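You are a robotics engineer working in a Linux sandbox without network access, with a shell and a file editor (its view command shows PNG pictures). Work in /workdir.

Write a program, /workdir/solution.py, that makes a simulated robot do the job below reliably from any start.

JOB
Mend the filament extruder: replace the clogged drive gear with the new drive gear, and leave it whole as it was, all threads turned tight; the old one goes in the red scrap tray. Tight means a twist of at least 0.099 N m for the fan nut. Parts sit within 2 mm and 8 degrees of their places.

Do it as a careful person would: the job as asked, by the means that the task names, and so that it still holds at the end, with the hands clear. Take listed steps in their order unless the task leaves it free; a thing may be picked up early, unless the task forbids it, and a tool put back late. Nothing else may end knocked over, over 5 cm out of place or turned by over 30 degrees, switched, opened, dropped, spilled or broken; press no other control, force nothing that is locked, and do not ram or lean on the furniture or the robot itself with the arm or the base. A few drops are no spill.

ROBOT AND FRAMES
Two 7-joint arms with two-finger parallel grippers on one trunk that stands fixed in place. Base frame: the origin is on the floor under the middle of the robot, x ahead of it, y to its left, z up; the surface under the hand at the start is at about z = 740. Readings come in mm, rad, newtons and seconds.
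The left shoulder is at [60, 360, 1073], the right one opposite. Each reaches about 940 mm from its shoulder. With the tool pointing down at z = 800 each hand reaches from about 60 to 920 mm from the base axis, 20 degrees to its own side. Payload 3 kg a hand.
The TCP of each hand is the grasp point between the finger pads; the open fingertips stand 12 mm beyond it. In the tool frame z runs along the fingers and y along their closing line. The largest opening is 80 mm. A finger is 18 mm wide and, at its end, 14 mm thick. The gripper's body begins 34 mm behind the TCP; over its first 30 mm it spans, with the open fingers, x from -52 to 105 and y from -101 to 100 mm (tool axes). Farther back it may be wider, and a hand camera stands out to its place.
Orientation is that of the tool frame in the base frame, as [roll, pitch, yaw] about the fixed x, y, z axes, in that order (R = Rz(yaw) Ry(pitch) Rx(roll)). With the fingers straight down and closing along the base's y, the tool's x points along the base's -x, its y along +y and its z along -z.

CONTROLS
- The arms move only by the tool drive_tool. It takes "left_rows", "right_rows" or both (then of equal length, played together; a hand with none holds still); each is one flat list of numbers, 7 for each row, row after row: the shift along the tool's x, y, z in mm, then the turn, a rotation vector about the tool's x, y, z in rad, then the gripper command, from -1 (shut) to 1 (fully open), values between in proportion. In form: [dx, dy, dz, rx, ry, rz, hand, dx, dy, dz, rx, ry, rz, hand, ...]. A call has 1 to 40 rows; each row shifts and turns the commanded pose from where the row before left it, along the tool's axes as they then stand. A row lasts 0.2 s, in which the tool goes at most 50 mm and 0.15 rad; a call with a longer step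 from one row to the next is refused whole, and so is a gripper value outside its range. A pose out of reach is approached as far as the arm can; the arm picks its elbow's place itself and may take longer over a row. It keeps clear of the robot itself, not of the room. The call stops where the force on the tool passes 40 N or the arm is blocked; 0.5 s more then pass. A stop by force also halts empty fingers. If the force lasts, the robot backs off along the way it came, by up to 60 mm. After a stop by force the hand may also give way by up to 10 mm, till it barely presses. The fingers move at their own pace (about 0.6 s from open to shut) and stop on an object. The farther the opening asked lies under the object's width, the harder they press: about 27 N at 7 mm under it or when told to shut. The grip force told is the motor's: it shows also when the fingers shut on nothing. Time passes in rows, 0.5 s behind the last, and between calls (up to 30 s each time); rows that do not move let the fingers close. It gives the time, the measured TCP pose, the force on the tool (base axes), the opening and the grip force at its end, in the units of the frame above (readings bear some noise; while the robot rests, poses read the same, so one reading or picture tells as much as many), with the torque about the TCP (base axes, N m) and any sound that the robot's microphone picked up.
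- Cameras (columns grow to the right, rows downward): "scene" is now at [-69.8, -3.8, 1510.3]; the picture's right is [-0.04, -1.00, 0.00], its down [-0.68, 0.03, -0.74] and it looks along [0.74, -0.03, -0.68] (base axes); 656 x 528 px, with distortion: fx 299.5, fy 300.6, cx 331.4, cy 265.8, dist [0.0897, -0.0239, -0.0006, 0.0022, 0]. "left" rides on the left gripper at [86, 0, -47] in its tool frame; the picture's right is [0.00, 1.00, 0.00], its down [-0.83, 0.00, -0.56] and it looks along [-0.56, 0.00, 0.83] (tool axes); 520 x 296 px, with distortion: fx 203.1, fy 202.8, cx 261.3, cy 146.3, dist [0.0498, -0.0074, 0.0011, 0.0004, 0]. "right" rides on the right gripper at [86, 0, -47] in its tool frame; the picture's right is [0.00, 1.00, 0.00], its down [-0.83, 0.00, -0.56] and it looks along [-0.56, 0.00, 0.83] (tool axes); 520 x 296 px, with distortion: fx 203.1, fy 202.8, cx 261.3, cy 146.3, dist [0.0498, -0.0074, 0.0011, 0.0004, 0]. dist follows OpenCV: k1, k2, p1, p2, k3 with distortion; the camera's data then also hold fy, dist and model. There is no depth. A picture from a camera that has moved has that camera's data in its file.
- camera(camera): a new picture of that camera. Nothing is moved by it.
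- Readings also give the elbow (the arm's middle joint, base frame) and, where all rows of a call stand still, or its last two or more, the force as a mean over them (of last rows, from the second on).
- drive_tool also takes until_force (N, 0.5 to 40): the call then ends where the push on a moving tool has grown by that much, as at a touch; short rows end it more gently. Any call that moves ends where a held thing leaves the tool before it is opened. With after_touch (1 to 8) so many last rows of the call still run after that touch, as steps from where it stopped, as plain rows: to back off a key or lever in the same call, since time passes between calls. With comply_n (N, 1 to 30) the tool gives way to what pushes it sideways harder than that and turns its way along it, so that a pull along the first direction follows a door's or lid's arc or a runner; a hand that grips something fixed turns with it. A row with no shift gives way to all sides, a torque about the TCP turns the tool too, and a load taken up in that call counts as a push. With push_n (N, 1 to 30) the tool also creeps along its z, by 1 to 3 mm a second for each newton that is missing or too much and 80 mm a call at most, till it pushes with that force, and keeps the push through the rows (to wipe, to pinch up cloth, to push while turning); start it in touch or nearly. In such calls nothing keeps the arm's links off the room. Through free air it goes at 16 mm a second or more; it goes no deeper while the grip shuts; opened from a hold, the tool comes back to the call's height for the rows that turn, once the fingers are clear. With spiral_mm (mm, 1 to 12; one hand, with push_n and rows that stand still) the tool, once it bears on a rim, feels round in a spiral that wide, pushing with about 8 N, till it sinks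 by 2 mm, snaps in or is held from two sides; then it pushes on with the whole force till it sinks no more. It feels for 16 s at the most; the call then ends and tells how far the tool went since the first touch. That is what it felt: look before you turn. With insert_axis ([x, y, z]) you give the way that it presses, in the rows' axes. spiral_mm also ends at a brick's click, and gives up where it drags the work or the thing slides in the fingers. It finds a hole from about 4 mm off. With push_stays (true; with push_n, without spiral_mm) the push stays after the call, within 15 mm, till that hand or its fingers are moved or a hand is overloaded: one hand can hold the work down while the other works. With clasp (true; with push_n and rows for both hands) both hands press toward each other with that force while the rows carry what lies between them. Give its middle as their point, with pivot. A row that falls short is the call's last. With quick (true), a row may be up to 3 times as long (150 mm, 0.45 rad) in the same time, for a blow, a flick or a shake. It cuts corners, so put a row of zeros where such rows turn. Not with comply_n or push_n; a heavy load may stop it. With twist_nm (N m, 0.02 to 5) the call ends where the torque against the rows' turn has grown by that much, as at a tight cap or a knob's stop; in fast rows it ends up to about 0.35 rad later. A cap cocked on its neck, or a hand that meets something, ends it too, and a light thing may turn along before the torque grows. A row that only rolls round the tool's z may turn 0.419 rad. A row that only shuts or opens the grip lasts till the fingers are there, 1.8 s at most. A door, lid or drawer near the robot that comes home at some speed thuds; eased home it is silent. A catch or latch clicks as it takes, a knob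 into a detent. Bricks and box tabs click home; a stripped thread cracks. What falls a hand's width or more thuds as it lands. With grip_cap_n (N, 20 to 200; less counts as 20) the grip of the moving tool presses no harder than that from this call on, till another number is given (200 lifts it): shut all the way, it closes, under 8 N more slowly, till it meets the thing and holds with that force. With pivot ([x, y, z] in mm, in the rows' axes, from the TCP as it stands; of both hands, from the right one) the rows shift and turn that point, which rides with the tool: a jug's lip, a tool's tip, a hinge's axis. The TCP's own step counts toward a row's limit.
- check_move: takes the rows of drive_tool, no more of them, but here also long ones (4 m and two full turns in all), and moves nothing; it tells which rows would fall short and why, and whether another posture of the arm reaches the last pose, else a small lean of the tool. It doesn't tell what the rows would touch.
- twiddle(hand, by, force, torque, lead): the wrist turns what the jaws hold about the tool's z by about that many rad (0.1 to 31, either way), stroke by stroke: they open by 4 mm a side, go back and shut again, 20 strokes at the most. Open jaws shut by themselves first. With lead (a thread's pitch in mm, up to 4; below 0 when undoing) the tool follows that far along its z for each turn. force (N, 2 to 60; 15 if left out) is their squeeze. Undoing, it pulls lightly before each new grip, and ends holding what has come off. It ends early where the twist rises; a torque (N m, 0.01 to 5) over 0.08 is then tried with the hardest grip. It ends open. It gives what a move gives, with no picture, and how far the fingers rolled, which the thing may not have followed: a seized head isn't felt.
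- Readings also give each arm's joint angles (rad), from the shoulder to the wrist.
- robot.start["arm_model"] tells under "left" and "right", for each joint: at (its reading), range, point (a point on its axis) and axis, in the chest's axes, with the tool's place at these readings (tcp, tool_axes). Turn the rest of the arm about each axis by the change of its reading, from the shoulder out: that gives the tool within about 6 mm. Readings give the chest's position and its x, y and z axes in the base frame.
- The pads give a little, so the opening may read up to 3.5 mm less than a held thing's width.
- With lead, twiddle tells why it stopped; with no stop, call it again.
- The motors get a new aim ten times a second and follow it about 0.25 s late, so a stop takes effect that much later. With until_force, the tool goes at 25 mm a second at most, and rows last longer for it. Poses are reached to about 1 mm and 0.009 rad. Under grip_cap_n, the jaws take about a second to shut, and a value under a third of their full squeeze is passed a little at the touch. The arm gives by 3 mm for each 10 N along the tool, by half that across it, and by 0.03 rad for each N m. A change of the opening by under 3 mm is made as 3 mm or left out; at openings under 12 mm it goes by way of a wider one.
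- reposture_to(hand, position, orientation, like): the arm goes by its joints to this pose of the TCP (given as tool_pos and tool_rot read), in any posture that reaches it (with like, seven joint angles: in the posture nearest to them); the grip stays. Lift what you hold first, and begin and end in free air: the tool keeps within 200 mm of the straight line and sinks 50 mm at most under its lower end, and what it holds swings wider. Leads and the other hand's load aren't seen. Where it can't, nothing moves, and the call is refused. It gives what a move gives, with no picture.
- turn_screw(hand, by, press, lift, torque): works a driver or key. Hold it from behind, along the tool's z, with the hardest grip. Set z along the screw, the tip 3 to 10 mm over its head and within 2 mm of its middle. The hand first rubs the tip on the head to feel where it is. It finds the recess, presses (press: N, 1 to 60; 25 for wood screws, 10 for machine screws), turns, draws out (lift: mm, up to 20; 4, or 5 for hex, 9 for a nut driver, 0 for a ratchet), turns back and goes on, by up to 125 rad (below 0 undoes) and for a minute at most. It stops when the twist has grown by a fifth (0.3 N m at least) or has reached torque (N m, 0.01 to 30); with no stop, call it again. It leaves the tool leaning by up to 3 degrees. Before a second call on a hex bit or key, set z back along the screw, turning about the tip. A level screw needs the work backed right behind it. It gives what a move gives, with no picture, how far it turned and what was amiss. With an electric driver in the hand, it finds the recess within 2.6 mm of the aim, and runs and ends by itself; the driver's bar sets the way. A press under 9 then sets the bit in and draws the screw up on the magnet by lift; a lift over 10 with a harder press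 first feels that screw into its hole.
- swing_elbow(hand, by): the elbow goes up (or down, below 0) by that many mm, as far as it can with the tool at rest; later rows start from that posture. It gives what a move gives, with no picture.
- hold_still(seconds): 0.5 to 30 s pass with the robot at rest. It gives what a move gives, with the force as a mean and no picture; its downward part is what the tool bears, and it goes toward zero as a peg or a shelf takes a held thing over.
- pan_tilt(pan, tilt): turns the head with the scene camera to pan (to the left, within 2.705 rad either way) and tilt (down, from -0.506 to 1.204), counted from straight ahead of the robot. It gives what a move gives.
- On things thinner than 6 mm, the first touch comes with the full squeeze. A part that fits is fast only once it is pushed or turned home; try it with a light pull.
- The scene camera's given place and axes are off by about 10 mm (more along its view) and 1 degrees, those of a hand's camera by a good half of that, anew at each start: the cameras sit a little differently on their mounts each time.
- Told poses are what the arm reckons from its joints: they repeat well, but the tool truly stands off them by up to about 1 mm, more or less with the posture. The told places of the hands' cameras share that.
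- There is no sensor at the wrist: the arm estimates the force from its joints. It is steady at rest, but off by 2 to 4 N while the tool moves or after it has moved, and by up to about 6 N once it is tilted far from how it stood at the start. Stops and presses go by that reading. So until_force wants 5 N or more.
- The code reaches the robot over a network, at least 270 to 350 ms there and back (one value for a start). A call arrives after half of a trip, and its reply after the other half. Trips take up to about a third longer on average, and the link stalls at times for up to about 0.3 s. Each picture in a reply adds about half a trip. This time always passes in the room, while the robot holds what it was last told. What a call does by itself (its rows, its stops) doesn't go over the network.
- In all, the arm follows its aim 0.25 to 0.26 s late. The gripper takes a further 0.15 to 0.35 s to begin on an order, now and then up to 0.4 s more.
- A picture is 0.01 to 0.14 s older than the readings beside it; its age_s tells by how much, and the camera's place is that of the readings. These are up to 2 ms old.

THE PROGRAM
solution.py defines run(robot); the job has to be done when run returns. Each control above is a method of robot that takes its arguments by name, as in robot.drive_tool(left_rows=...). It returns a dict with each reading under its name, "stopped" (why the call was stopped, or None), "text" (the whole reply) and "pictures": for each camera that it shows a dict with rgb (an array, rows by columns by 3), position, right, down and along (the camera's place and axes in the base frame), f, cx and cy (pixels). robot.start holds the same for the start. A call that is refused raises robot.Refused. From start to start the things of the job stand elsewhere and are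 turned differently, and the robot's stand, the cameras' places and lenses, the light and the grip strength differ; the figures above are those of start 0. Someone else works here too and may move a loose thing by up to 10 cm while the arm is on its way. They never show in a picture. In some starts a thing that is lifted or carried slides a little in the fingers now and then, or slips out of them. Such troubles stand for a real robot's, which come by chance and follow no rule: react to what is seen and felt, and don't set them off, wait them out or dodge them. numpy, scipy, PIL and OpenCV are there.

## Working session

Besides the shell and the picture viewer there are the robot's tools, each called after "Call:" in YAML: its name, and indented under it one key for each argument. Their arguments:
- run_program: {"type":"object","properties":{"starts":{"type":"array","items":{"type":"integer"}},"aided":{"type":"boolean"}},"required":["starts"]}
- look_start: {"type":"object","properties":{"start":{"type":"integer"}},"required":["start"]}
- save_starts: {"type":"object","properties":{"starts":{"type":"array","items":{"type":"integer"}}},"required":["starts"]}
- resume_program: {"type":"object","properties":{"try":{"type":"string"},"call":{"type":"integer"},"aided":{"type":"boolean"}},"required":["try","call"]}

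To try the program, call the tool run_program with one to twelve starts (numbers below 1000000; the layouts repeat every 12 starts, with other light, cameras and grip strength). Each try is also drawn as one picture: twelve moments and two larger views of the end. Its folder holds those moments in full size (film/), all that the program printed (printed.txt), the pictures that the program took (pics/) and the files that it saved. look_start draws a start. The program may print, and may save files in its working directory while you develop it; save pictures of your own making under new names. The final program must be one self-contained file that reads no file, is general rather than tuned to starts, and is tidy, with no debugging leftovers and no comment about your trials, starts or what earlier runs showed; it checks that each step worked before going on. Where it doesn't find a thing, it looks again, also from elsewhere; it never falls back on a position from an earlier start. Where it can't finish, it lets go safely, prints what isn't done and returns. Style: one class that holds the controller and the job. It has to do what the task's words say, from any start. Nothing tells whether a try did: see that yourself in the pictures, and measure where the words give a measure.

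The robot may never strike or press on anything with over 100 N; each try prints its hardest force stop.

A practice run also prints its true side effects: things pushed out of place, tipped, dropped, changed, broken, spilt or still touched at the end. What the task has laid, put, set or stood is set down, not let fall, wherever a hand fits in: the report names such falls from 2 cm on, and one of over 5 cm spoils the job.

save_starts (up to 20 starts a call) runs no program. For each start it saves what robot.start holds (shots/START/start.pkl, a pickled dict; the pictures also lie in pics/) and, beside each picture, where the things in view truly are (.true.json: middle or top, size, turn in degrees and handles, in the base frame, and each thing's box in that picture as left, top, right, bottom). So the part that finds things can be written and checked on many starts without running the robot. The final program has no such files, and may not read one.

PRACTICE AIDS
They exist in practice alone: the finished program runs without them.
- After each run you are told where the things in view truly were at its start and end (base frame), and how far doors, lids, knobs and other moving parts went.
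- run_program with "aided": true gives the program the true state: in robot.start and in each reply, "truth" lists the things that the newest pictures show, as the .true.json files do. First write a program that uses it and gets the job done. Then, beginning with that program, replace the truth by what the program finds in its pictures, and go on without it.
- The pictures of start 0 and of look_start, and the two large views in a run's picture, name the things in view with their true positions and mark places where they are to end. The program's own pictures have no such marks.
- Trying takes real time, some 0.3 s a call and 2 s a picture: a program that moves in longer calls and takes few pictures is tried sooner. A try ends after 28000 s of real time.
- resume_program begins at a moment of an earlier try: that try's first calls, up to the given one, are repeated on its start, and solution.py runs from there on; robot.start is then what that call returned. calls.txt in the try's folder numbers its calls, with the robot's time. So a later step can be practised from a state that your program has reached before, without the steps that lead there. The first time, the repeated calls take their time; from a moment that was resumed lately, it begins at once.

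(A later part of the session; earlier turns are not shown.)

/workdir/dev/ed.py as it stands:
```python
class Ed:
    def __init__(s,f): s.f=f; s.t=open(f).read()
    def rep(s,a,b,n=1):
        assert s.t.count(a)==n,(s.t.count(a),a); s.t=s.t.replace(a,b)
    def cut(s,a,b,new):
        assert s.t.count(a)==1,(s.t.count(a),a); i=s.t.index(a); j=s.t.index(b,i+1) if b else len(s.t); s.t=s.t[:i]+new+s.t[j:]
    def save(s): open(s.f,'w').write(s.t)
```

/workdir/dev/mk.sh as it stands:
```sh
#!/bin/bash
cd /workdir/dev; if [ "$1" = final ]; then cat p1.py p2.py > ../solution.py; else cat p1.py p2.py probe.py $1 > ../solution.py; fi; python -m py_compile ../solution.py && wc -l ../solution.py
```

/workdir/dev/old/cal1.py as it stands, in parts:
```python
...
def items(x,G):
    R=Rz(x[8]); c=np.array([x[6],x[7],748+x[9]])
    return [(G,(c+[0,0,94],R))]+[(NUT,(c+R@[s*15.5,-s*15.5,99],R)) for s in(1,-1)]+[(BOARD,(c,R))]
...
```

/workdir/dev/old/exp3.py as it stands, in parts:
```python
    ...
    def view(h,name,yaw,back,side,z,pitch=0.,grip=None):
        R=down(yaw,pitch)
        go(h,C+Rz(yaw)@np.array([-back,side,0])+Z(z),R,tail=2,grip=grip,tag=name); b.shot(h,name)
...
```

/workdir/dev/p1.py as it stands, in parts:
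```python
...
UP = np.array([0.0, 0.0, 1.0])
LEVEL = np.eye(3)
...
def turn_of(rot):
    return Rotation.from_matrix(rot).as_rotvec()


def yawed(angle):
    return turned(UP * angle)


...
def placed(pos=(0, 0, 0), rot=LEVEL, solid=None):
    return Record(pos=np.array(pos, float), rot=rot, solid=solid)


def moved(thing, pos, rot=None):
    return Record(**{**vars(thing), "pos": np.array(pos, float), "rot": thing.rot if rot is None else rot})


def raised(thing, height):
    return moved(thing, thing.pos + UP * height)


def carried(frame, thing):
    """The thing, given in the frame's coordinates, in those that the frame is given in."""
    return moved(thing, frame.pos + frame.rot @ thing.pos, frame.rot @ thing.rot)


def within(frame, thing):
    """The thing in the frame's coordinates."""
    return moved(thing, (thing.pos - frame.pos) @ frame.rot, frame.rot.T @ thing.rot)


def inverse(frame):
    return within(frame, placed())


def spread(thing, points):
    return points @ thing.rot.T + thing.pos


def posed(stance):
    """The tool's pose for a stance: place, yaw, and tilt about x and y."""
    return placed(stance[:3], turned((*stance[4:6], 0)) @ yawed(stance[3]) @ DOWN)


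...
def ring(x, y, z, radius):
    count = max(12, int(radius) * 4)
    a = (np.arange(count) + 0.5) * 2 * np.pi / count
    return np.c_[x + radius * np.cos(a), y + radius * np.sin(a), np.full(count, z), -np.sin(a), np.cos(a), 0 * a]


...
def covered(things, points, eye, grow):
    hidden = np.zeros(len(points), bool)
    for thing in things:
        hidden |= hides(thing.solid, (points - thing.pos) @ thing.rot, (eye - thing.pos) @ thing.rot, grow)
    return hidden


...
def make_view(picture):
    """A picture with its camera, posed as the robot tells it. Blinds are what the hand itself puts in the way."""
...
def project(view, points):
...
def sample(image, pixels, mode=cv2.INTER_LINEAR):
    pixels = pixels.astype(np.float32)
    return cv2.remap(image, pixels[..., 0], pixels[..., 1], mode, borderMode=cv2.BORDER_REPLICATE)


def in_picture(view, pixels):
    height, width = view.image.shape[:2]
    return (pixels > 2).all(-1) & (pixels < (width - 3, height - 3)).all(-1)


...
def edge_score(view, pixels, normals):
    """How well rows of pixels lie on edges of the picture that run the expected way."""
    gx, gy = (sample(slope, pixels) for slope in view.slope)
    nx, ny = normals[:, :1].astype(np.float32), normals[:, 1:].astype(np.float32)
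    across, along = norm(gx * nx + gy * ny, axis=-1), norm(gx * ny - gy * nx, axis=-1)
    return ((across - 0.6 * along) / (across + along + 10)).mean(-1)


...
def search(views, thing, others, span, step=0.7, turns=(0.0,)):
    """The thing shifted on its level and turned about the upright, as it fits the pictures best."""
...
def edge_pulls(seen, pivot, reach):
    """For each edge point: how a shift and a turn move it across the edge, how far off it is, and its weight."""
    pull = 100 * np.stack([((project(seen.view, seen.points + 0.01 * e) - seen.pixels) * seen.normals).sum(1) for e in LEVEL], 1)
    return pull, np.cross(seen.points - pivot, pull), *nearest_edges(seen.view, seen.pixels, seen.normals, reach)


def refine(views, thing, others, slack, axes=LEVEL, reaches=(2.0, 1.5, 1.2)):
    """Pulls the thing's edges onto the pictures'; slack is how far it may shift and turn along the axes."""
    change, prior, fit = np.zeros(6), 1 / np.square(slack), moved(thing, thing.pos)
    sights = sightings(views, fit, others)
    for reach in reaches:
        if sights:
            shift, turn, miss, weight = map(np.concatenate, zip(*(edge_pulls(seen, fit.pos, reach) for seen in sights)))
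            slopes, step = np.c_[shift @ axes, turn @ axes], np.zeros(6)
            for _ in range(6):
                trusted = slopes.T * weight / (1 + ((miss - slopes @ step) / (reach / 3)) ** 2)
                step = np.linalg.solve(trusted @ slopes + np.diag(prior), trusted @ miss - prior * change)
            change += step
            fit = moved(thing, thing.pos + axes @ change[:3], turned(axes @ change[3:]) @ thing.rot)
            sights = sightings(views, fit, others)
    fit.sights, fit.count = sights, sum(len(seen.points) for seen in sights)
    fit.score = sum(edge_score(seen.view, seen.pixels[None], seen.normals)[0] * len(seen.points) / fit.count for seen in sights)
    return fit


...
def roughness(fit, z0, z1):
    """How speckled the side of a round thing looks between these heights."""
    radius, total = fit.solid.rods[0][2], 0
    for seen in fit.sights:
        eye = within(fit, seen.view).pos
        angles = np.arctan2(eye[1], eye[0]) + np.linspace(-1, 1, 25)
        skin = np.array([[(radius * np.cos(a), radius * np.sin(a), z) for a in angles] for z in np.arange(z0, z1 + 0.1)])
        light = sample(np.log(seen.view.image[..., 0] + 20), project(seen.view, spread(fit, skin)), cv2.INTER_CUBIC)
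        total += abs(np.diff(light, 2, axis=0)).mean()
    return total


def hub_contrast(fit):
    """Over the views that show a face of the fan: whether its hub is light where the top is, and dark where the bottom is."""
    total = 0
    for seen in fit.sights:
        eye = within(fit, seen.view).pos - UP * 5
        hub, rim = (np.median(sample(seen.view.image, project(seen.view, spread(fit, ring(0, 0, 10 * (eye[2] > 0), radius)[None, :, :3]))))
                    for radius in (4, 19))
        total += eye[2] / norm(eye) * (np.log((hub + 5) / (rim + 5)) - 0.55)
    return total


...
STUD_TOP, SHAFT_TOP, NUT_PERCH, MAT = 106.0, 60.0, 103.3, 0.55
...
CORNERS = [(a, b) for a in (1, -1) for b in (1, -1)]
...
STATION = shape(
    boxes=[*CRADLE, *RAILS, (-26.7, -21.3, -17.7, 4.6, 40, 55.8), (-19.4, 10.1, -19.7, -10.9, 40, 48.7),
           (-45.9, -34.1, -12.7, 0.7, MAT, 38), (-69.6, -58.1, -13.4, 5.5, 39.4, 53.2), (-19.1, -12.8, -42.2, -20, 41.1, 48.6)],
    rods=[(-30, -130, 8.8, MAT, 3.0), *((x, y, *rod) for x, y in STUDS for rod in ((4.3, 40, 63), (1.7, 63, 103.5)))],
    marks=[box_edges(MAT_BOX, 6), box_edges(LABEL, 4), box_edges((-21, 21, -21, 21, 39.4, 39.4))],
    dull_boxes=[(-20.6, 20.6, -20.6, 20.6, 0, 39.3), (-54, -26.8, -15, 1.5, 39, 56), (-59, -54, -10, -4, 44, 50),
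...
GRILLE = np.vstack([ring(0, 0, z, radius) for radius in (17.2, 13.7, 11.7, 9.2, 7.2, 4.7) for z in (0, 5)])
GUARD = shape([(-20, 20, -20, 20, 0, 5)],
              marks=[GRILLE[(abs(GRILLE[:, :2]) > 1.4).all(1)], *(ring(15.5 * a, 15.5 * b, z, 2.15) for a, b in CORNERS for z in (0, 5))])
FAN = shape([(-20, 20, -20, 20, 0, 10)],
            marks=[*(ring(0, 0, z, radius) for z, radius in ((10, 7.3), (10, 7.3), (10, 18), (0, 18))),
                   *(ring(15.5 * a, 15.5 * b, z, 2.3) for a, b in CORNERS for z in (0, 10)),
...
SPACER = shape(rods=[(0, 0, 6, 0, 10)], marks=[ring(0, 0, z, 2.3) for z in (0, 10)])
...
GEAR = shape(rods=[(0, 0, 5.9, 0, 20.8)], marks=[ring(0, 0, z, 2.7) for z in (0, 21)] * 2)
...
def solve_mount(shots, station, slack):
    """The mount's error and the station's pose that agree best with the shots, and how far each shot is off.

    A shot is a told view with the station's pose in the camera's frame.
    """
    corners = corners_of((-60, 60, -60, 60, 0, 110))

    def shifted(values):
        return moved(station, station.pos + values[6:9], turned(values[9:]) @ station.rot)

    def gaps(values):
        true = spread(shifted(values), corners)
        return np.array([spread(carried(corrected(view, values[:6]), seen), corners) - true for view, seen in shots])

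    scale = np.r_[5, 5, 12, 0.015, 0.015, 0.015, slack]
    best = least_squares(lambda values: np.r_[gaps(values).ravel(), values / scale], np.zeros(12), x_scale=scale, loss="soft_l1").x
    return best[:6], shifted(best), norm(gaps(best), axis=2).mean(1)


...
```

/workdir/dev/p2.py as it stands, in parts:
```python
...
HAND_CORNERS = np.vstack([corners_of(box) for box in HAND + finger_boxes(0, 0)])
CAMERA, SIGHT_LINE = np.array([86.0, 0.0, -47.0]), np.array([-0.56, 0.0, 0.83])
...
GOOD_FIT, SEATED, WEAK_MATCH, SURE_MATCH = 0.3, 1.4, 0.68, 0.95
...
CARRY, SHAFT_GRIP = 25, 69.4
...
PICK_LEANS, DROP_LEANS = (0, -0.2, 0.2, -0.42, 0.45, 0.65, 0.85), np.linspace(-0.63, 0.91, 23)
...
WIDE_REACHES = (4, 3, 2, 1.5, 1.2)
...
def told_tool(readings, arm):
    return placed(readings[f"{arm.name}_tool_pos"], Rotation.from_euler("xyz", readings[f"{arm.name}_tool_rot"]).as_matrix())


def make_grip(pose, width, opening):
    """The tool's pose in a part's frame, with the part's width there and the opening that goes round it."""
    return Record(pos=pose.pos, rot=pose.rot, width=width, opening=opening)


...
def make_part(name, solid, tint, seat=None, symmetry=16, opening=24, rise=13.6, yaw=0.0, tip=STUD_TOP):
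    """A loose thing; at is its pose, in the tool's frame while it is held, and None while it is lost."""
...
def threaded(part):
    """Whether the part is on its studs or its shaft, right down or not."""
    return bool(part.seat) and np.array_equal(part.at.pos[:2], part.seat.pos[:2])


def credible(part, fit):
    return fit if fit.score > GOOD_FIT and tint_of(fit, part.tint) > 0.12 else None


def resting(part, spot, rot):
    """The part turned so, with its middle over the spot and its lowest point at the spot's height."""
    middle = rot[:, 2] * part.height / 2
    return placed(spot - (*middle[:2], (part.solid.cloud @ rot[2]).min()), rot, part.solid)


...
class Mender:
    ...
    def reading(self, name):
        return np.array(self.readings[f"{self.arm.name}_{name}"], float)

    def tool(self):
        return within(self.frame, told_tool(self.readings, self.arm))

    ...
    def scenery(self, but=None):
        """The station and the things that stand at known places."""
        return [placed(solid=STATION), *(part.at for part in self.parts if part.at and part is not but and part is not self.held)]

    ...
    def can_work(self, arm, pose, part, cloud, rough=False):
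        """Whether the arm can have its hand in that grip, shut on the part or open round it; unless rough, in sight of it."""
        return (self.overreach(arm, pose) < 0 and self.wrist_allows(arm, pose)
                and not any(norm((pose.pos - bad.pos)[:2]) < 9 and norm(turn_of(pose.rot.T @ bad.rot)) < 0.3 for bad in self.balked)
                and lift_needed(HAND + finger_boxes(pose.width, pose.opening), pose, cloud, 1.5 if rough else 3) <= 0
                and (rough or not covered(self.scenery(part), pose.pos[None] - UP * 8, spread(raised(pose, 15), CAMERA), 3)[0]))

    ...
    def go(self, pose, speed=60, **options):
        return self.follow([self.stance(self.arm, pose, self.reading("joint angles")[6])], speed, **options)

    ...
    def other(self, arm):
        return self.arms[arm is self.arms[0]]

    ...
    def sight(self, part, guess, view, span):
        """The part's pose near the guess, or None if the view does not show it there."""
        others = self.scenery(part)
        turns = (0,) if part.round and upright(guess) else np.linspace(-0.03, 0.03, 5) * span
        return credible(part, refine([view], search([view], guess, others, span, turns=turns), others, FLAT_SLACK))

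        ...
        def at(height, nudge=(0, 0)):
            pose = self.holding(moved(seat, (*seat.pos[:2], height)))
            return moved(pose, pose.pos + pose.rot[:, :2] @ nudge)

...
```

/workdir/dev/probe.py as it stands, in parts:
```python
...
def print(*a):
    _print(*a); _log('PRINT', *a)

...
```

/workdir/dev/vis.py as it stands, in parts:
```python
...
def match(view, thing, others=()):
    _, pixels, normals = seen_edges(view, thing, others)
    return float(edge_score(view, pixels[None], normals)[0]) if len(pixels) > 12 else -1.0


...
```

```bash
cd /workdir/runs; for d in 021_start*; do echo "== $d"; grep -E "^CAL" $d/log.txt | cut -c1-60; grep -E "NOSEAT|SLID|GONE|NOSIGHT|Traceback|REFUSED" $d/log.txt | cut -c1-190; grep -A1 -E "EXAMINE" $d/log.txt | grep -vE "^--|other" | python3 -c "
import sys,re
L=sys.stdin.read().split('\n'); out=[]
for i,l in enumerate(L):
    if 'EXAMINE' in l:
        w=re.search(r'worth ([\d.]+)',l).group(1); n=re.search(r'EXAMINE (.*?) \[',l).group(1).split()[-1]
        t=re.search(r'TRUE d \[(.*?)\]',L[i+1]) if 'recog' in L[i+1] else None
        e=max(abs(float(x)) for x in t.group(1).split()) if t else -1
        out.append('%s:%s(%.0f)'%(n,w,e))
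print(' '.join(out))"; done
```

```text
== 021_start43
CAL left [0.99 1.01 9.01] [0.61 7.04 1.56] [714.89  30.16 74
CAL right [-4.06  3.32 -3.44] [ 3.52 -6.68  1.32] [715.1   3
    SLID heat sink d [ 0.    0.12 -0.16] score 0.09 n 116 TRUE shift [0.8 0.3 0.5] tilt 0
    SLID heat sink d [-0.   -0.05  0.12] score 0.11 n 54 TRUE shift [ 0.2 -0.8  0.8] tilt 82
tray:1.24(0) gear:1.28(1) nut:1.08(1) fan:1.41(1) gear:1.27(0) sink:1.30(1) sink:0.00(-1) sink:0.97(0) sink:1.15(1) sink:1.32(0) sink:0.69(269) sink:1.12(1) sink:0.71(269) sink:0.00(-1) sink:1.28(2) sink:0.75(267) sink:1.13(1) sink:0.00(-1) sink:0.70(282) sink:1.07(1) nut:1.06(1) nut:1.29(1)
== 021_start44
CAL left [ 3.11  5.78 -9.03] [ 0.2   5.33 -2.46] [715.01  29
CAL right [-4.5   8.45 -2.32] [-8.86 -5.57 11.56] [715.18  2
    GONE fan nut pos [-30.58 219.54  -0.  ] axis [-0.  0.  1.] yaw 0.00 score 0.04 n 75 tint 0.00 TRUE d [-50.3   2.    0.1] yaw 106.0 tilt 0 z [748.0, 761.0]
tray:1.25(1) gear:1.14(0) guard:1.40(1) nut:1.26(0) spacer:0.00(-1) spacer:1.32(1) spacer:1.34(1) guard:1.42(1)
== 021_start45
CAL left [ 1.55 -2.04  3.7 ] [-4.72 -3.2  -4.14] [715.02 129
    GONE new gear pos [ -93.41 -133.16   -0.  ] axis [0. 0. 1.] yaw 0.00 score 0.01 n 79 tint 0.00 TRUE d [ 33.6 -88.   -0.5] yaw 159.0 tilt 0 z [748.0, 769.0]
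    NOSIGHT new gear pos [ -99.39 -126.34    0.  ] axis [0. 0. 1.] yaw 0.00 score 0.09 n 79 tint 0.00 TRUE d [ 39.5 -94.9  -0.5] yaw 159.0 tilt 0 z [748.0, 769.0]
    NOSIGHT heat sink pos [ 12.37 108.88  20.01] axis [-0.66 -0.75 -0.  ] yaw -2.16 score 0.17 n 212 tint 0.72 TRUE d [-7.1  6.1 -0.5] yaw -46.0 tilt 90 z [748.0, 788.0]
    SLID heat sink d [ 0.   -0.    0.44] score 0.15 n 135 TRUE shift [ 0.1  0.7 -0.1] tilt 167
tray:1.26(1) gear:1.13(0) gear:1.15(1) sink:0.79(0) sink:0.78(0) sink:0.85(0) sink:0.79(0) sink:0.79(0) sink:0.00(-1) sink:0.00(-1) sink:1.27(1) sink:0.98(1) sink:1.26(1) sink:1.27(0)
== 021_start46
CAL left [ 0.82 -0.93  0.13] [-5.04 -7.09 -6.06] [664.87  29
CAL right [3.38 1.88 0.02] [ 9.85 -5.79 -2.49] [664.44  29.3
    NOSEAT spacer pos [-15.32  15.55  76.9 ] axis [0. 0. 1.] yaw 0.00 score 0.31 n 49 tint 0.91 TRUE d [ 30.9 -30.6  -3. ] yaw 92.0 tilt 180 z [822.0, 832.0]
    NOSIGHT spacer pos [-16.14  33.94   0.  ] axis [-0.  0.  1.] yaw 0.00 score 0.00 n 0 tint 0.00 TRUE d [0.2 0.8 0.5] yaw -89.0 tilt 0 z [748.0, 758.0]
tray:1.28(1) gear:1.11(1) spacer:1.38(0) spacer:1.27(1) spacer:1.30(1) fan:1.38(1)
== 021_start47
CAL left [ 3.95 -1.47 -9.47] [ -0.38 -22.79   2.21] [714.94 
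    GONE spacer pos [ 19.28 160.33   0.  ] axis [-0.  0.  1.] yaw 0.00 score 0.03 n 59 tint 0.00 TRUE d [-40.  10.  -0.] yaw -90.0 tilt 0 z [748.0, 758.0]
    NOSIGHT spacer pos [ 16.51 164.26   0.  ] axis [-0.  0.  1.] yaw -0.00 score 0.06 n 59 tint 0.00 TRUE d [-37.2   6.1  -0. ] yaw -90.0 tilt 0 z [748.0, 758.0]
tray:1.25(0) gear:1.13(0) sink:1.24(0) spacer:1.29(0)
== 021_start48
CAL left [-6.58  3.03 -9.77] [17.87 11.73 10.47] [764.76 129
CAL right [ 0.53 -0.49  0.39] [-5.07 -5.69  4.45] [764.48 12
    SLID clogged gear d [-0.   0.  -0.3] score 0.24 n 57 TRUE shift [0.4 0.8 0.4] tilt 6
    GONE heat sink pos [-79.47 120.3   11.  ] axis [ 0. -0. -1.] yaw 0.01 score 0.02 n 125 tint 0.00 TRUE d [  1.7 -70.9  -0.4] yaw -93.0 tilt 0 z [748.0, 759.0]
    NOSIGHT heat sink pos [-86.27 126.33  11.  ] axis [ 0. -0. -1.] yaw 0.00 score 0.12 n 121 tint 0.00 TRUE d [  8.5 -77.   -0.5] yaw -93.0 tilt 0 z [748.0, 759.0]
tray:1.24(1) gear:1.18(1) nut:1.18(1) fan:1.32(1) spacer:1.21(0) sink:1.14(1) sink:1.05(0) sink:1.03(0) sink:1.23(0) spacer:1.15(0) spacer:1.21(1) nut:1.22(1)
== 021_start49
CAL left [-2.43 -0.42 -4.67] [-3.03 -4.07 -1.69] [764.43  30
CAL right [5.42 2.12 1.69] [ 1.45  1.7  -4.86] [764.05  29.6
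    NOSEAT new gear pos [-0.04 -0.02 60.32] axis [-0. -0.  1.] yaw 0.79 score 0.16 n 79 tint 0.00 TRUE d [116.3 -38.4 -64.5] yaw 39.0 tilt 90 z [745.0, 763.0]
tray:1.17(1) gear:1.15(1) spacer:1.24(1) gear:0.98(1) gear:1.03(1) gear:1.01(1) gear:1.02(1) gear:1.02(1) gear:1.02(1) gear:1.01(1)
== 021_start50
CAL left [ -2.23   5.27 -13.65] [-0.5   0.96 -7.51] [714.49 
CAL right [-1.4  -2.06 17.25] [-10.29  -3.01   1.61] [713.77
tray:1.14(1) gear:1.13(1) guard:1.41(1) spacer:1.28(1) gear:1.02(0) gear:1.02(3) gear:1.09(1) gear:1.00(0) gear:1.11(1) sink:1.27(1)
== 021_start51
CAL left [2.25 2.56 0.05] [-7.5   5.23  0.48] [714.55  29.79
    NOSEAT spacer pos [ 15.49 -15.48  77.89] axis [0. 0. 1.] yaw -0.00 score 0.14 n 51 tint 0.78 TRUE d [  6.   56.5 -78. ] yaw -90.0 tilt 0 z [748.0, 758.0]
    SLID heat sink d [-0.    0.09 -0.31] score 0.18 n 115 TRUE shift [-0.2 -0.6 -0.7] tilt 0
tray:1.26(0) gear:1.21(0) spacer:1.26(1) sink:1.26(0) sink:1.30(1) sink:0.85(0) sink:0.83(1) sink:0.86(0) sink:0.87(0) sink:0.86(0) sink:0.00(-1) sink:0.00(-1) sink:1.31(0) spacer:1.34(0) nut:1.28(0)
== 021_start52
CAL left [-5.63 -0.55  4.94] [-3.83 -0.22  5.8 ] [665.08 130
tray:1.28(0) gear:1.11(0) spacer:1.33(1) spacer:1.32(2) spacer:1.35(1)
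== 021_start53
CAL left [-1.13  4.24  6.51] [-4.94 -1.67  5.53] [714.68  79
CAL right [ 2.5   2.88 -6.83] [-5.01 -2.76  9.95] [714.69  7
    NOSEAT fan guard pos [ 0.14 -0.13 95.4 ] axis [-0. -0.  1.] yaw 0.00 score 0.20 n 320 tint 0.00 TRUE d [  0.7  79.3 -96.2] yaw 120.0 tilt 180 z [748.0, 753.0]
tray:1.21(1) gear:1.13(1) nut:1.02(1) fan:1.30(0) guard:1.45(0) nut:1.28(1)
== 021_start54
CAL left [-1.88 -2.37  5.91] [ 4.57 -2.19  8.84] [714.8   29
    NOSEAT fan nut pos [ 15.6  -15.63 105.01] axis [ 0. -0.  1.] yaw -0.00 score 0.12 n 74 tint 0.13 TRUE d [   5.1   63.5 -105. ] yaw 178.0 tilt 180 z [748.0, 761.0]
    SLID heat sink d [-0.    0.07  0.57] score 0.19 n 106 TRUE shift [0.2 0.8 0.4] tilt 85
    NOSIGHT heat sink pos [-86.96 115.61  20.01] axis [0.74 0.67 0.  ] yaw -2.77 score 0.18 n 191 tint 0.72 TRUE d [ 0.3 -0.1  0.1] yaw 134.0 tilt 90 z [748.0, 788.0]
    SLID heat sink d [-0.   -0.   -0.08] score 0.16 n 104 TRUE shift [ 1.3 -0.5 -0.8] tilt 166
tray:1.22(0) gear:1.12(1) nut:1.13(0) sink:0.00(-1) sink:0.00(-1) sink:1.01(1) sink:1.33(0) sink:0.99(1) sink:1.32(0) nut:1.11(0) nut:1.00(0) nut:1.25(0)
```

```bash
cd /workdir/runs; for d in 43 51; do echo == $d; grep -E "STEP|PRINT|ODD|INJECT|FAKE|SLID|hold " 021_start$d/log.txt | grep -B3 -A2 SLID | cut -c1-170; done; echo == 50; grep -E "STEP|PRINT|ODD|INJECT|FAKE|SLID|recog" 021_start50/log.txt | grep -A16 "INJECT new gear" | cut -c1-200; echo; for d in 021_start*; do grep -E "    (hold|seat) " $d/log.txt; done | python3 -c "
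import sys,re,collections
D=collections.defaultdict(list)
for l in sys.stdin:
    k=re.match(r'\s+(hold|seat) (.*?) (d|pos) ',l); D[k.group(1),k.group(2)].append(float(re.search(r'score ([-\d.]+)',l).group(1)))
for k,v in sorted(D.items()): v.sort(); print(k,len(v),v[:5],v[len(v)//2])"
```

```text
== 43
STEP put_on heat sink call 322 t 657.3 cpu 63
FAKE heat sink [-0.  0. -1.]
ODD heat sink left axis [-0.  0. -1.] stance [ 40.08 100.21  14.5   -1.57  -0.     0.  ] lean 0.00 bite [0. 0. 9.] cost 4.00 drop 0.0 release axis z -1.00 aside 0
    SLID heat sink d [ 0.    0.12 -0.16] score 0.09 n 116 TRUE shift [0.8 0.3 0.5] tilt 0
ODDREL heat sink stance [40.71 99.76 14.72 -1.96  0.    0.  ] joints [ 0.11  1.02  0.28  1.33 -0.33  0.83 -1.48]
FAKE heat sink [-0. -0. -1.]
ODD heat sink left axis [-0. -0. -1.] stance [37.95 93.57 18.02  1.17 -0.78  0.33] lean 0.85 bite [-14.26   0.     2.74] cost 3.06 drop 22.6 release axis z -0.09 aside 0
    SLID heat sink d [-0.   -0.05  0.12] score 0.11 n 54 TRUE shift [ 0.2 -0.8  0.8] tilt 82
ODDREL heat sink stance [ -91.36 -105.23   37.27    0.4     0.24   -0.58] joints [ 1.28  0.98 -0.63  1.7  -0.24  0.41  1.53]
ODD heat sink left axis [-0.94 -0.34  0.  ] stance [ -87.46 -101.41   23.86    0.35    0.14   -0.4 ] lean -0.42 bite [-4.  0.  6.] cost 0.33 drop 0.0 release axis z 0.97 
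== 51
STEP put_on heat sink call 308 t 584.1 cpu 64
FAKE heat sink [ 0. -0. -1.]
ODD heat sink left axis [ 0. -0. -1.] stance [19.67 75.24 14.5  -1.58 -0.   -0.  ] lean 0.00 bite [-0.  0.  9.] cost 4.00 drop 0.0 release axis z -1.00 aside 0
    SLID heat sink d [-0.    0.09 -0.31] score 0.18 n 115 TRUE shift [-0.2 -0.6 -0.7] tilt 0
ODDREL heat sink stance [ 39.59 150.12  14.16   1.19   0.     0.01] joints [ 0.27  0.95 -0.02  1.43  0.02  0.77  1.43]
FAKE heat sink [-0. -0. -1.]
== 50
INJECT new gear at [-57.82   4.28 107.68] lean 0.00
PRINT new gear: it slipped out of the fingers
STEP find new gear call 281 t 579.2 cpu 47
    recog new gear pos [-64.33  -1.59   5.83] axis [-0.65 -0.76 -0.  ] yaw -0.71 score 0.37 n 159 tint 0.97 TRUE d [-0.2 -0.5 -0. ] yaw -41.0 tilt 90 z [747.0, 761.0]
STEP put_on new gear call 287 t 590.5 cpu 51
PRINT new gear: no hand can take it as it lies
STEP find new gear call 288 t 611.4 cpu 67
    recog new gear pos [-65.19  -2.64   4.63] axis [-0.66 -0.63  0.41] yaw -0.81 score 0.39 n 158 tint 0.98 TRUE d [ 0.9 -0.8 -3.1] yaw -41.0 tilt 90 z [747.0, 761.0]
STEP put_on new gear call 294 t 622.1 cpu 71
ODD new gear left axis [-0.66 -0.63  0.41] stance [-80.44 -12.61  18.3    0.39   0.08  -0.18] lean -0.20 bite [-7.  0. 11.] cost 2.30 drop 1.0 release axis z 0.22 aside 0
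PRINT new gear: it slipped out of the fingers
STEP find new gear call 302 t 641.6 cpu 74
    recog new gear pos [-126.25   18.61   -2.17] axis [-0.72  0.7   0.  ] yaw -2.34 score 0.40 n 159 tint 1.00 TRUE d [ 0.3 -0.9  0.1] yaw 46.0 tilt 90 z [738.0, 754.0]
STEP put_on new gear call 308 t 650.6 cpu 78
ODD new gear left axis [-0.72  0.7   0.  ] stance [-136.6    28.62    6.83   -0.77    0.      0.  ] lean -0.00 bite [-4.  0.  9.] cost 2.00 drop 0.0 release axis z 0.00 aside 0
ODDREL new gear stance [ 57.08 122.02  15.06  -0.39   0.     0.  ] joints [ 0.2   1.1   0.22  1.15 -0.24  0.91  0.06]
    recog new gear pos [ 69.86 117.24   5.83] axis [-0.92  0.39  0.  ] yaw -1.97 score 0.35 n 158 tint 0.98 TRUE d [-0.2 -0.2 -0.1] yaw 67.0 tilt 90 z [747.0, 762.0]

('hold', 'clogged gear') 16 [0.25, 0.28, 0.33, 0.35, 0.41] 0.47
('hold', 'fan') 27 [0.51, 0.52, 0.52, 0.53, 0.53] 0.56
('hold', 'fan guard') 21 [0.59, 0.6, 0.63, 0.64, 0.65] 0.68
('hold', 'fan nut') 47 [0.35, 0.36, 0.43, 0.44, 0.46] 0.53
('hold', 'heat sink') 35 [0.26, 0.26, 0.28, 0.42, 0.46] 0.53
('hold', 'new gear') 14 [0.3, 0.32, 0.37, 0.37, 0.41] 0.41
('hold', 'spacer') 52 [0.31, 0.31, 0.33, 0.33, 0.34] 0.39
('seat', 'clogged gear') 1 [0.49] 0.49
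('seat', 'fan') 11 [0.55, 0.57, 0.57, 0.59, 0.61] 0.61
('seat', 'fan guard') 11 [0.68, 0.68, 0.71, 0.71, 0.71] 0.72
('seat', 'fan nut') 24 [0.38, 0.49, 0.53, 0.54, 0.55] 0.57
('seat', 'heat sink') 11 [0.42, 0.44, 0.51, 0.53, 0.54] 0.55
('seat', 'new gear') 11 [0.45, 0.47, 0.52, 0.52, 0.52] 0.52
('seat', 'spacer') 22 [0.41, 0.42, 0.44, 0.46, 0.48] 0.51
```

```bash
cd /workdir/dev; ./mk.sh final; awk 'length>120' ../solution.py | wc -l; awk 'length>120 {print FILENAME":"FNR":"length}' p1.py p2.py | tr '\n' ' '; python -m pyflakes ../solution.py 2>&1 | head; python - <<'E'
import re,ast
t=open('/workdir/solution.py').read(); tree=ast.parse(t)
names=set()
for n in ast.walk(tree):
    if isinstance(n,ast.FunctionDef): names.add(n.name)
for n in tree.body:
    if isinstance(n,ast.Assign):
        for x in ast.walk(n.targets[0]):
            if isinstance(x,ast.Name): names.add(x.id)
print([n for n in names if len(re.findall(r'\b'+n+r'\b',t))<2])
E
python -m black --version; python -m autopep8 --version
```

```text
1293 ../solution.py
40
p1.py:296:129 p1.py:315:128 p1.py:359:121 p1.py:366:126 p1.py:370:139 p1.py:397:128 p1.py:407:138 p1.py:469:131 p2.py:26:125 p2.py:44:133 p2.py:75:121 p2.py:91:128 p2.py:113:121 p2.py:119:125 p2.py:135:126 p2.py:144:128 p2.py:166:124 p2.py:204:130 p2.py:219:126 p2.py:221:132 p2.py:223:128 p2.py:237:127 p2.py:302:124 p2.py:312:122 p2.py:316:129 p2.py:329:130 p2.py:409:123 p2.py:411:132 p2.py:432:124 p2.py:453:132 p2.py:485:125 p2.py:519:125 p2.py:593:133 p2.py:597:132 p2.py:598:127 p2.py:603:139 p2.py:639:125 p2.py:686:121 p2.py:703:142 p2.py:750:125 
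python3.13: No module named pyflakes
['__init__']
python3.13: No module named black
python3.13: No module named autopep8
```

```bash
cd /workdir/dev; cp ../solution.py /tmp/before.py; python - <<'E'
from ed import Ed
e=Ed('p1.py')
e.rep('''    pull = 100 * np.stack([((project(seen.view, seen.points + 0.01 * e) - seen.pixels) * seen.normals).sum(1) for e in LEVEL], 1)
''','''    pull = 100 * np.stack([((project(seen.view, seen.points + 0.01 * axis) - seen.pixels) * seen.normals).sum(1)
                           for axis in LEVEL], 1)
''')
e.rep('''            shift, turn, miss, weight = map(np.concatenate, zip(*(edge_pulls(seen, fit.pos, reach) for seen in sights)))
''','''            shift, turn, miss, weight = map(np.concatenate, zip(*(edge_pulls(seen, fit.pos, reach) for seen in sights)))
''')
e.rep('''    fit.score = sum(edge_score(seen.view, seen.pixels[None], seen.normals)[0] * len(seen.points) / fit.count for seen in sights)
''','''    fit.score = sum(edge_score(seen.view, seen.pixels[None], seen.normals)[0] * len(seen.points) / fit.count
                    for seen in sights)
''')
e.rep('''        skin = np.array([[(radius * np.cos(a), radius * np.sin(a), z) for a in angles] for z in np.arange(z0, z1 + 0.1)])
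''','''        skin = np.array([[(radius * np.cos(a), radius * np.sin(a), z) for a in angles]
                         for z in np.arange(z0, z1 + 0.1)])
''')
e.rep('''    """Over the views that show a face of the fan: whether its hub is light where the top is, and dark where the bottom is."""
''','''    """Above 0 if the fan's hub looks light where its top is taken to be, and dark where its bottom is."""
''')
e.rep('''        hub, rim = (np.median(sample(seen.view.image, project(seen.view, spread(fit, ring(0, 0, 10 * (eye[2] > 0), radius)[None, :, :3]))))
                    for radius in (4, 19))
''','''        circles = [spread(fit, ring(0, 0, 10 * (eye[2] > 0), radius)[None, :, :3]) for radius in (4, 19)]
        hub, rim = (np.median(sample(seen.view.image, project(seen.view, circle))) for circle in circles)
''')
e.rep('''           (-45.9, -34.1, -12.7, 0.7, MAT, 38), (-69.6, -58.1, -13.4, 5.5, 39.4, 53.2), (-19.1, -12.8, -42.2, -20, 41.1, 48.6)],
''','''           (-45.9, -34.1, -12.7, 0.7, MAT, 38), (-69.6, -58.1, -13.4, 5.5, 39.4, 53.2),
           (-19.1, -12.8, -42.2, -20, 41.1, 48.6)],
''')
e.rep('''              marks=[GRILLE[(abs(GRILLE[:, :2]) > 1.4).all(1)], *(ring(15.5 * a, 15.5 * b, z, 2.15) for a, b in CORNERS for z in (0, 5))])
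''','''              marks=[GRILLE[(abs(GRILLE[:, :2]) > 1.4).all(1)],
                     *(ring(15.5 * a, 15.5 * b, z, 2.15) for a, b in CORNERS for z in (0, 5))])
''')
e.rep('''    best = least_squares(lambda values: np.r_[gaps(values).ravel(), values / scale], np.zeros(12), x_scale=scale, loss="soft_l1").x
''','''    best = least_squares(lambda values: np.r_[gaps(values).ravel(), values / scale], np.zeros(12),
                         x_scale=scale, loss="soft_l1").x
''')
e.save()
E
awk 'length>120 {print FILENAME":"FNR": "$0}' p1.py p2.py
```

```text
p2.py:26:     return placed(readings[f"{arm.name}_tool_pos"], Rotation.from_euler("xyz", readings[f"{arm.name}_tool_rot"]).as_matrix())
p2.py:44:                   turns=np.arange(symmetry) * 2 * np.pi / symmetry, round=symmetry > 4, reversible=solid is SPACER or solid is GUARD,
p2.py:75:     """Tells the ends of parts whose outline does not: a lying gear by its teeth, the fan by the light hub on its top."""
p2.py:91:         turns = (0,) if flat and part.round else np.arange(0, part.turns[1] if flat else 2 * np.pi, 0.25 if part.round else 0.1)
p2.py:113:     drops = np.maximum(0, (spread(inverse(grip), part.solid.cloud) @ ups.T).min(0) - (HAND_CORNERS @ ups.T).min(0) + 1.1)
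p2.py:119:     costs = np.array([[0], [2], [0 if part.reversible else 4]]) + 8 * topples + slants + 0.04 * drops + 0.1 * abs(DROP_LEANS)
p2.py:135:     lines += [(yawed(turn)[0] @ rot, 0 if part.round and abs(own_up[2]) > 0.998 else 4) for turn in np.arange(16) * np.pi / 8]
p2.py:144:                 risk = 0.1 * abs(lean) + 0.004 * abs(slide) + 0.003 * (bite[0] ** 2 + (bite[2] - 6) ** 2) + abs(across @ own_up)
p2.py:166:         self.old_gear, self.new_gear = (make_part(f"{age} gear", GEAR, tint, (0, 0, 40), 16, 20, rise, np.pi / 4, SHAFT_TOP)
p2.py:204:         return [placed(solid=STATION), *(part.at for part in self.parts if part.at and part is not but and part is not self.held)]
p2.py:219:         """Whether the arm can have its hand in that grip, shut on the part or open round it; unless rough, in sight of it."""
p2.py:221:                 and not any(norm((pose.pos - bad.pos)[:2]) < 9 and norm(turn_of(pose.rot.T @ bad.rot)) < 0.3 for bad in self.balked)
p2.py:223:                 and (rough or not covered(self.scenery(part), pose.pos[None] - UP * 8, spread(raised(pose, 15), CAMERA), 3)[0]))
p2.py:237:             if self.held and (self.reading("finger_gap") < self.gap - 3.5 or "left the tool" in str(self.readings["stopped"])):
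p2.py:302:         pose = carried(told_tool(self.readings, arm), within(told_tool(start, arm), make_view(start["pictures"][arm.name])))
p2.py:312:         """A new view, in the station's frame as that view has it. Loose things that it shows to be gone are forgotten."""
p2.py:316:         fit = refine([within(self.frame, view)], station, others, (1.5, 1.5, 0.6, 0.003, 0.003, 0.006), reaches=(3, 2, 1.5, 1.2))
p2.py:329:         if not in_picture(view, project(view, points)).all() or covered(others + view.blinds, points, view.pos, 0.5).mean() > 0.3:
p2.py:409:         fits = [refine([view], raised(part.seat, height), others, (0.3, 0.3, 2, 0.001, 0.001, 0.02)) for height in heights]
p2.py:411:         fits = [fit for fit in fits if credible(part, fit) and (part.solid is not SPACER or fit.pos[2] < part.seat.pos[2] + SEATED)]
p2.py:432:             part.at = self.sight(part, moved(known, (*place[:2], known.pos[2])), view, span) or (part.at if rough else None)
p2.py:453:         for target, distance, yaw in [(part.last, 220, 0), *(((0, y, 0), 300, yaw) for yaw in (0, -1.2, 1.2) for y in (130, -130))]:
p2.py:485:         fit = refine([view], view.blinds.pop(), self.scenery(), (0.1, 0.2, 1.5, 0.001, 0.001, 0.001), tool.rot, WIDE_REACHES)
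p2.py:519:         self.held, part.at, part.seated, part.tight = part, placed((x, meant.pos[1], z), meant.rot, part.solid), False, False
p2.py:593:             rest, grips = LEVEL if part.round else release.rest, [carried(placed(rot=yawed(turn)), part.grip) for turn in part.turns]
p2.py:597:         turns = sorted(np.arange(-8, 8) * np.pi / 8, key=lambda turn: abs(turn - (0 if grip is part.grip else 1.1 * self.arm.side)))
p2.py:598:         spots = [np.array((x, y * taker.side, 0.0)) for y in range(220, -221, -10) for x in range(-80, 121, 10) if abs(y) > 80]
p2.py:603:                         self.can_work(taker, carried(resting(part, spot, yawed(turn) @ rest), each), part, cloud, True) for each in grips):
p2.py:639:         loose = [each for each in self.parts[:-1] if each.at and not threaded(each) and norm(each.at.pos - part.at.pos) < 70]
p2.py:686:                 if height < self.tool().pos[2] - part.at.pos[2] and not self.go(at(height, nudge), speed, until_force=7):
p2.py:703:         for arm, lean in [(arm, lean) for leans in ((0, 0.1, 0.2), (0.3, 0.4)) for arm in (self.arm, self.other(self.arm)) for lean in leans]:
p2.py:750:             steps += [(self.take_off, part) for part in self.stack if part is self.held or (part.at and part.at.pos[2] > 35)]
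```

```bash
cd /workdir/dev; python - <<'E'
from ed import Ed
e=Ed('p2.py')
R=e.rep
R('''    return placed(readings[f"{arm.name}_tool_pos"], Rotation.from_euler("xyz", readings[f"{arm.name}_tool_rot"]).as_matrix())
''','''    rot = Rotation.from_euler("xyz", readings[f"{arm.name}_tool_rot"]).as_matrix()
    return placed(readings[f"{arm.name}_tool_pos"], rot)
''')
R('''round=symmetry > 4, reversible=solid is SPACER or solid is GUARD,
                  grip=make_grip(posed((0, 0, rise, -np.pi / 2, 0, 0)), width, opening), seat=seat, tip=tip,
''','''round=symmetry > 4,
                  reversible=solid is SPACER or solid is GUARD, seat=seat, tip=tip,
                  grip=make_grip(posed((0, 0, rise, -np.pi / 2, 0, 0)), width, opening),
''')
R('''"""Tells the ends of parts whose outline does not: a lying gear by its teeth, the fan by the light hub on its top."""''',
  '''"""Tells the ends of parts whose outline does not: a lying gear by its teeth, the fan by its hub."""''')
R('''        turns = (0,) if flat and part.round else np.arange(0, part.turns[1] if flat else 2 * np.pi, 0.25 if part.round else 0.1)
''','''        sweep = part.turns[1] if flat else 2 * np.pi
        turns = (0,) if flat and part.round else np.arange(0, sweep, 0.25 if part.round else 0.1)
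''')
R('''    drops = np.maximum(0, (spread(inverse(grip), part.solid.cloud) @ ups.T).min(0) - (HAND_CORNERS @ ups.T).min(0) + 1.1)
''','''    lowest = (spread(inverse(grip), part.solid.cloud) @ ups.T).min(0)
    drops = np.maximum(0, lowest - (HAND_CORNERS @ ups.T).min(0) + 1.1)
''')
R('''    costs = np.array([[0], [2], [0 if part.reversible else 4]]) + 8 * topples + slants + 0.04 * drops + 0.1 * abs(DROP_LEANS)
''','''    further_work = np.array([[0], [2], [0 if part.reversible else 4]])
    costs = further_work + 8 * topples + slants + 0.04 * drops + 0.1 * abs(DROP_LEANS)
''')
R('''    lines += [(yawed(turn)[0] @ rot, 0 if part.round and abs(own_up[2]) > 0.998 else 4) for turn in np.arange(16) * np.pi / 8]
''','''    lines += [(yawed(turn)[0] @ rot, 0 if part.round and abs(own_up[2]) > 0.998 else 4)
              for turn in np.arange(16) * np.pi / 8]
''')
R('''                risk = 0.1 * abs(lean) + 0.004 * abs(slide) + 0.003 * (bite[0] ** 2 + (bite[2] - 6) ** 2) + abs(across @ own_up)
''','''                risk = (0.1 * abs(lean) + 0.004 * abs(slide) + 0.003 * (bite[0] ** 2 + (bite[2] - 6) ** 2)
                        + abs(across @ own_up))
''')
R('''        self.old_gear, self.new_gear = (make_part(f"{age} gear", GEAR, tint, (0, 0, 40), 16, 20, rise, np.pi / 4, SHAFT_TOP)
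                                        for age, tint, rise in (("clogged", "brown", 29.4), ("new", "brass", 24.4)))
''','''        self.old_gear, self.new_gear = (
            make_part(name, GEAR, tint, (0, 0, 40), opening=20, rise=rise, yaw=np.pi / 4, tip=SHAFT_TOP)
            for name, tint, rise in (("clogged gear", "brown", 29.4), ("new gear", "brass", 24.4)))
''')
R('''        return [placed(solid=STATION), *(part.at for part in self.parts if part.at and part is not but and part is not self.held)]
''','''        standing = [part.at for part in self.parts if part.at and part is not but and part is not self.held]
        return [placed(solid=STATION), *standing]
''')
R('''        """Whether the arm can have its hand in that grip, shut on the part or open round it; unless rough, in sight of it."""
''','''        """Whether the arm can have its hand in that grip, shut or open; unless rough, in sight of the part."""
''')
R('''                and not any(norm((pose.pos - bad.pos)[:2]) < 9 and norm(turn_of(pose.rot.T @ bad.rot)) < 0.3 for bad in self.balked)
''','''                and not any(norm((pose.pos - bad.pos)[:2]) < 9 and norm(turn_of(pose.rot.T @ bad.rot)) < 0.3
                            for bad in self.balked)
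''')
R('''                and (rough or not covered(self.scenery(part), pose.pos[None] - UP * 8, spread(raised(pose, 15), CAMERA), 3)[0]))
''','''                and (rough or not covered(self.scenery(part), pose.pos[None] - UP * 8,
                                          spread(raised(pose, 15), CAMERA), 3)[0]))
''')
R('''            if self.held and (self.reading("finger_gap") < self.gap - 3.5 or "left the tool" in str(self.readings["stopped"])):
''','''            stopped = self.readings["stopped"]
            if self.held and (self.reading("finger_gap") < self.gap - 3.5 or "left the tool" in str(stopped)):
''')
R('''            if self.readings["stopped"] and "until_force" not in options:
                raise RuntimeError(self.readings["stopped"])
            if self.readings["stopped"]:
''','''            if stopped and "until_force" not in options:
                raise RuntimeError(stopped)
            if stopped:
''')
R('''        pose = carried(told_tool(self.readings, arm), within(told_tool(start, arm), make_view(start["pictures"][arm.name])))
''','''        mount = within(told_tool(start, arm), make_view(start["pictures"][arm.name]))
        pose = carried(told_tool(self.readings, arm), mount)
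''')
R('''"""A new view, in the station's frame as that view has it. Loose things that it shows to be gone are forgotten."""''',
  '''"""A new view, in the station's frame as that view has it. Loose things that are gone are forgotten."""''')
R('''        fit = refine([within(self.frame, view)], station, others, (1.5, 1.5, 0.6, 0.003, 0.003, 0.006), reaches=(3, 2, 1.5, 1.2))
''','''        fit = refine([within(self.frame, view)], station, others, STATION_SLACK, reaches=WIDE_REACHES[1:])
''')
R('''        if not in_picture(view, project(view, points)).all() or covered(others + view.blinds, points, view.pos, 0.5).mean() > 0.3:
            return False
''','''        if not in_picture(view, project(view, points)).all():
            return False
        if covered(others + view.blinds, points, view.pos, 0.5).mean() > 0.3:
            return False
''')
R('''        fits = [refine([view], raised(part.seat, height), others, (0.3, 0.3, 2, 0.001, 0.001, 0.02)) for height in heights]
''','''        fits = [refine([view], raised(part.seat, height), others, STUD_SLACK) for height in heights]
''')
R('''        fits = [fit for fit in fits if credible(part, fit) and (part.solid is not SPACER or fit.pos[2] < part.seat.pos[2] + SEATED)]
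''','''        fits = [fit for fit in fits
                if credible(part, fit) and (part.solid is not SPACER or fit.pos[2] < part.seat.pos[2] + SEATED)]
''')
R('''            part.at = self.sight(part, moved(known, (*place[:2], known.pos[2])), view, span) or (part.at if rough else None)
''','''            seen = self.sight(part, moved(known, (*place[:2], known.pos[2])), view, span)
            part.at = seen or (part.at if rough else None)
''')
R('''        for target, distance, yaw in [(part.last, 220, 0), *(((0, y, 0), 300, yaw) for yaw in (0, -1.2, 1.2) for y in (130, -130))]:
''','''        sweeps = [((0, y, 0), 300, yaw) for yaw in (0, -1.2, 1.2) for y in (130, -130)]
        for target, distance, yaw in [(part.last, 220, 0), *sweeps]:
''')
R('''self.scenery(), (0.1, 0.2, 1.5, 0.001, 0.001, 0.001), tool.rot, WIDE_REACHES)''','''self.scenery(), HOLD_SLACK, tool.rot, WIDE_REACHES)''')
R('''        self.held, part.at, part.seated, part.tight = part, placed((x, meant.pos[1], z), meant.rot, part.solid), False, False
''','''        self.held, part.at = part, placed((x, meant.pos[1], z), meant.rot, part.solid)
        part.seated = part.tight = False
''')
R('''            rest, grips = LEVEL if part.round else release.rest, [carried(placed(rot=yawed(turn)), part.grip) for turn in part.turns]
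''','''            rest = LEVEL if part.round else release.rest
            grips = [carried(placed(rot=yawed(turn)), part.grip) for turn in part.turns]
''')
R('''        turns = sorted(np.arange(-8, 8) * np.pi / 8, key=lambda turn: abs(turn - (0 if grip is part.grip else 1.1 * self.arm.side)))
        spots = [np.array((x, y * taker.side, 0.0)) for y in range(220, -221, -10) for x in range(-80, 121, 10) if abs(y) > 80]
''','''        best_turn = 0 if grip is part.grip else 1.1 * self.arm.side
        turns = sorted(np.arange(-8, 8) * np.pi / 8, key=lambda turn: abs(turn - best_turn))
        spots = [np.array((x, y * taker.side, 0.0))
                 for y in range(220, -221, -10) for x in range(-80, 121, 10) if abs(y) > 80]
''')
R('''                if self.can_work(self.arm, carried(pose, grip), part, cloud) and any(
                        self.can_work(taker, carried(resting(part, spot, yawed(turn) @ rest), each), part, cloud, True) for each in grips):
''','''                settled = resting(part, spot, yawed(turn) @ rest)
                if self.can_work(self.arm, carried(pose, grip), part, cloud) and any(
                        self.can_work(taker, carried(settled, each), part, cloud, rough=True) for each in grips):
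''')
R('''        loose = [each for each in self.parts[:-1] if each.at and not threaded(each) and norm(each.at.pos - part.at.pos) < 70]
''','''        loose = [each for each in self.parts if each is not self.tray and each.at and not threaded(each)
                 and norm(each.at.pos - part.at.pos) < 70]
''')
R('''                if height < self.tool().pos[2] - part.at.pos[2] and not self.go(at(height, nudge), speed, until_force=7):
''','''                lower = height < self.tool().pos[2] - part.at.pos[2]
                if lower and not self.go(at(height, nudge), speed, until_force=7):
''')
R('''        for arm, lean in [(arm, lean) for leans in ((0, 0.1, 0.2), (0.3, 0.4)) for arm in (self.arm, self.other(self.arm)) for lean in leans]:
            for spot in spots:
''','''        for leans, arm in product(((0, 0.1, 0.2), (0.3, 0.4)), (self.arm, self.other(self.arm))):
            for lean, spot in product(leans, spots):
''')
R('''            steps += [(self.take_off, part) for part in self.stack if part is self.held or (part.at and part.at.pos[2] > 35)]
''','''            steps += [(self.take_off, part) for part in self.stack
                      if part is self.held or (part.at and part.at.pos[2] > 35)]
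''')
R('''CARRY, SHAFT_GRIP''','''STUD_SLACK, HOLD_SLACK = (0.3, 0.3, 2, 0.001, 0.001, 0.02), (0.1, 0.2, 1.5, 0.001, 0.001, 0.001)
STATION_SLACK = (1.5, 1.5, 0.6, 0.003, 0.003, 0.006)
CARRY, SHAFT_GRIP''')
e.save()
E
awk 'length>120 {print FILENAME":"FNR": "$0}' p1.py p2.py; ./mk.sh; timeout 500 python mock.py 0 "{5:((60,90),(1.5,0,0)),12:((-40,80),(0,3.1,0))}" 2>&1 | tail -12 | cut -c1-600
```

```text
1436 ../solution.py
spacer: it slipped out of the fingers
   MOCK HIT [ -23.   23. -102.  102.  -66.  -36.] [[-14.05  15.89 106.  ]] [ 0.1 -0.1 69.3] 853.3
   MOCK HIT [ -23.   23. -102.  102.  -66.  -36.] [[-14.05  15.89 106.  ]] [ 0.1 -0.1 69.3] 853.3
   MOCK HIT [ -23.   23. -102.  102.  -66.  -36.] [[-14.05  15.89 106.  ]] [ 0.1 -0.1 69.3] 853.3
   MOCK HIT [ -23.   23. -102.  102.  -66.  -36.] [[-14.05  15.89 106.  ]] [ 0.1 -0.1 69.4] 853.3
   MOCK HIT [ -23.   23. -102.  102.  -66.  -36.] [[-14.05  15.89 106.  ]] [ 0.1 -0.1 69.4] 853.3
   MOCK HIT [ -23.   23. -102.  102.  -66.  -36.] [[-14.05  15.89 106.  ]] [ 0.1 -0.1 69.4] 853.3
   MOCK drop spacer (-40, 80) (0, 3.1, 0)
spacer: it slipped out of the fingers
   MOCK fall spacer 10.7
The extruder is mended.
t 900 hits 6 [('fan nut', [-15.4, 15.6, 99.0], np.float64(1.0)), ('fan nut', [15.6, -15.5, 99.0], np.float64(1.0)), ('fan guard', [-0.1, -0.1, 94.1], np.float64(1.0)), ('cooling fan', [0.0, 0.1, 84.2], np.float64(1.0)), ('spacer', [-15.5, 15.5, 84.2], np.float64(-1.0)), ('spacer', [15.5, -15.5, 84.3], np.float64(-1.0)), ('heat sink', [0.0, -0.0, 63.2], np.float64(1.0)), ('clogged', [34.5, -189.4, 4.0], np.float64(1.0)), ('new gear', [-0.0, -0.0, 40.0], np.float64(1.0))] in tray [ 0.  10.1  4. ]
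```

```bash
cd /workdir/dev; ./mk.sh final; cp ../solution.py old/final_022.py; cp p1.py old/p1_022.py; cp p2.py old/p2_022.py; grep -nE "open\(|pickle|truth|import " ../solution.py
```

```text
1327 ../solution.py
6:from contextlib import suppress
7:from itertools import product
8:from types import SimpleNamespace as Record
10:import cv2
11:import numpy as np
12:from numpy.linalg import norm
13:from scipy.ndimage import maximum_filter1d
14:from scipy.optimize import least_squares
15:from scipy.spatial.transform import Rotation
```

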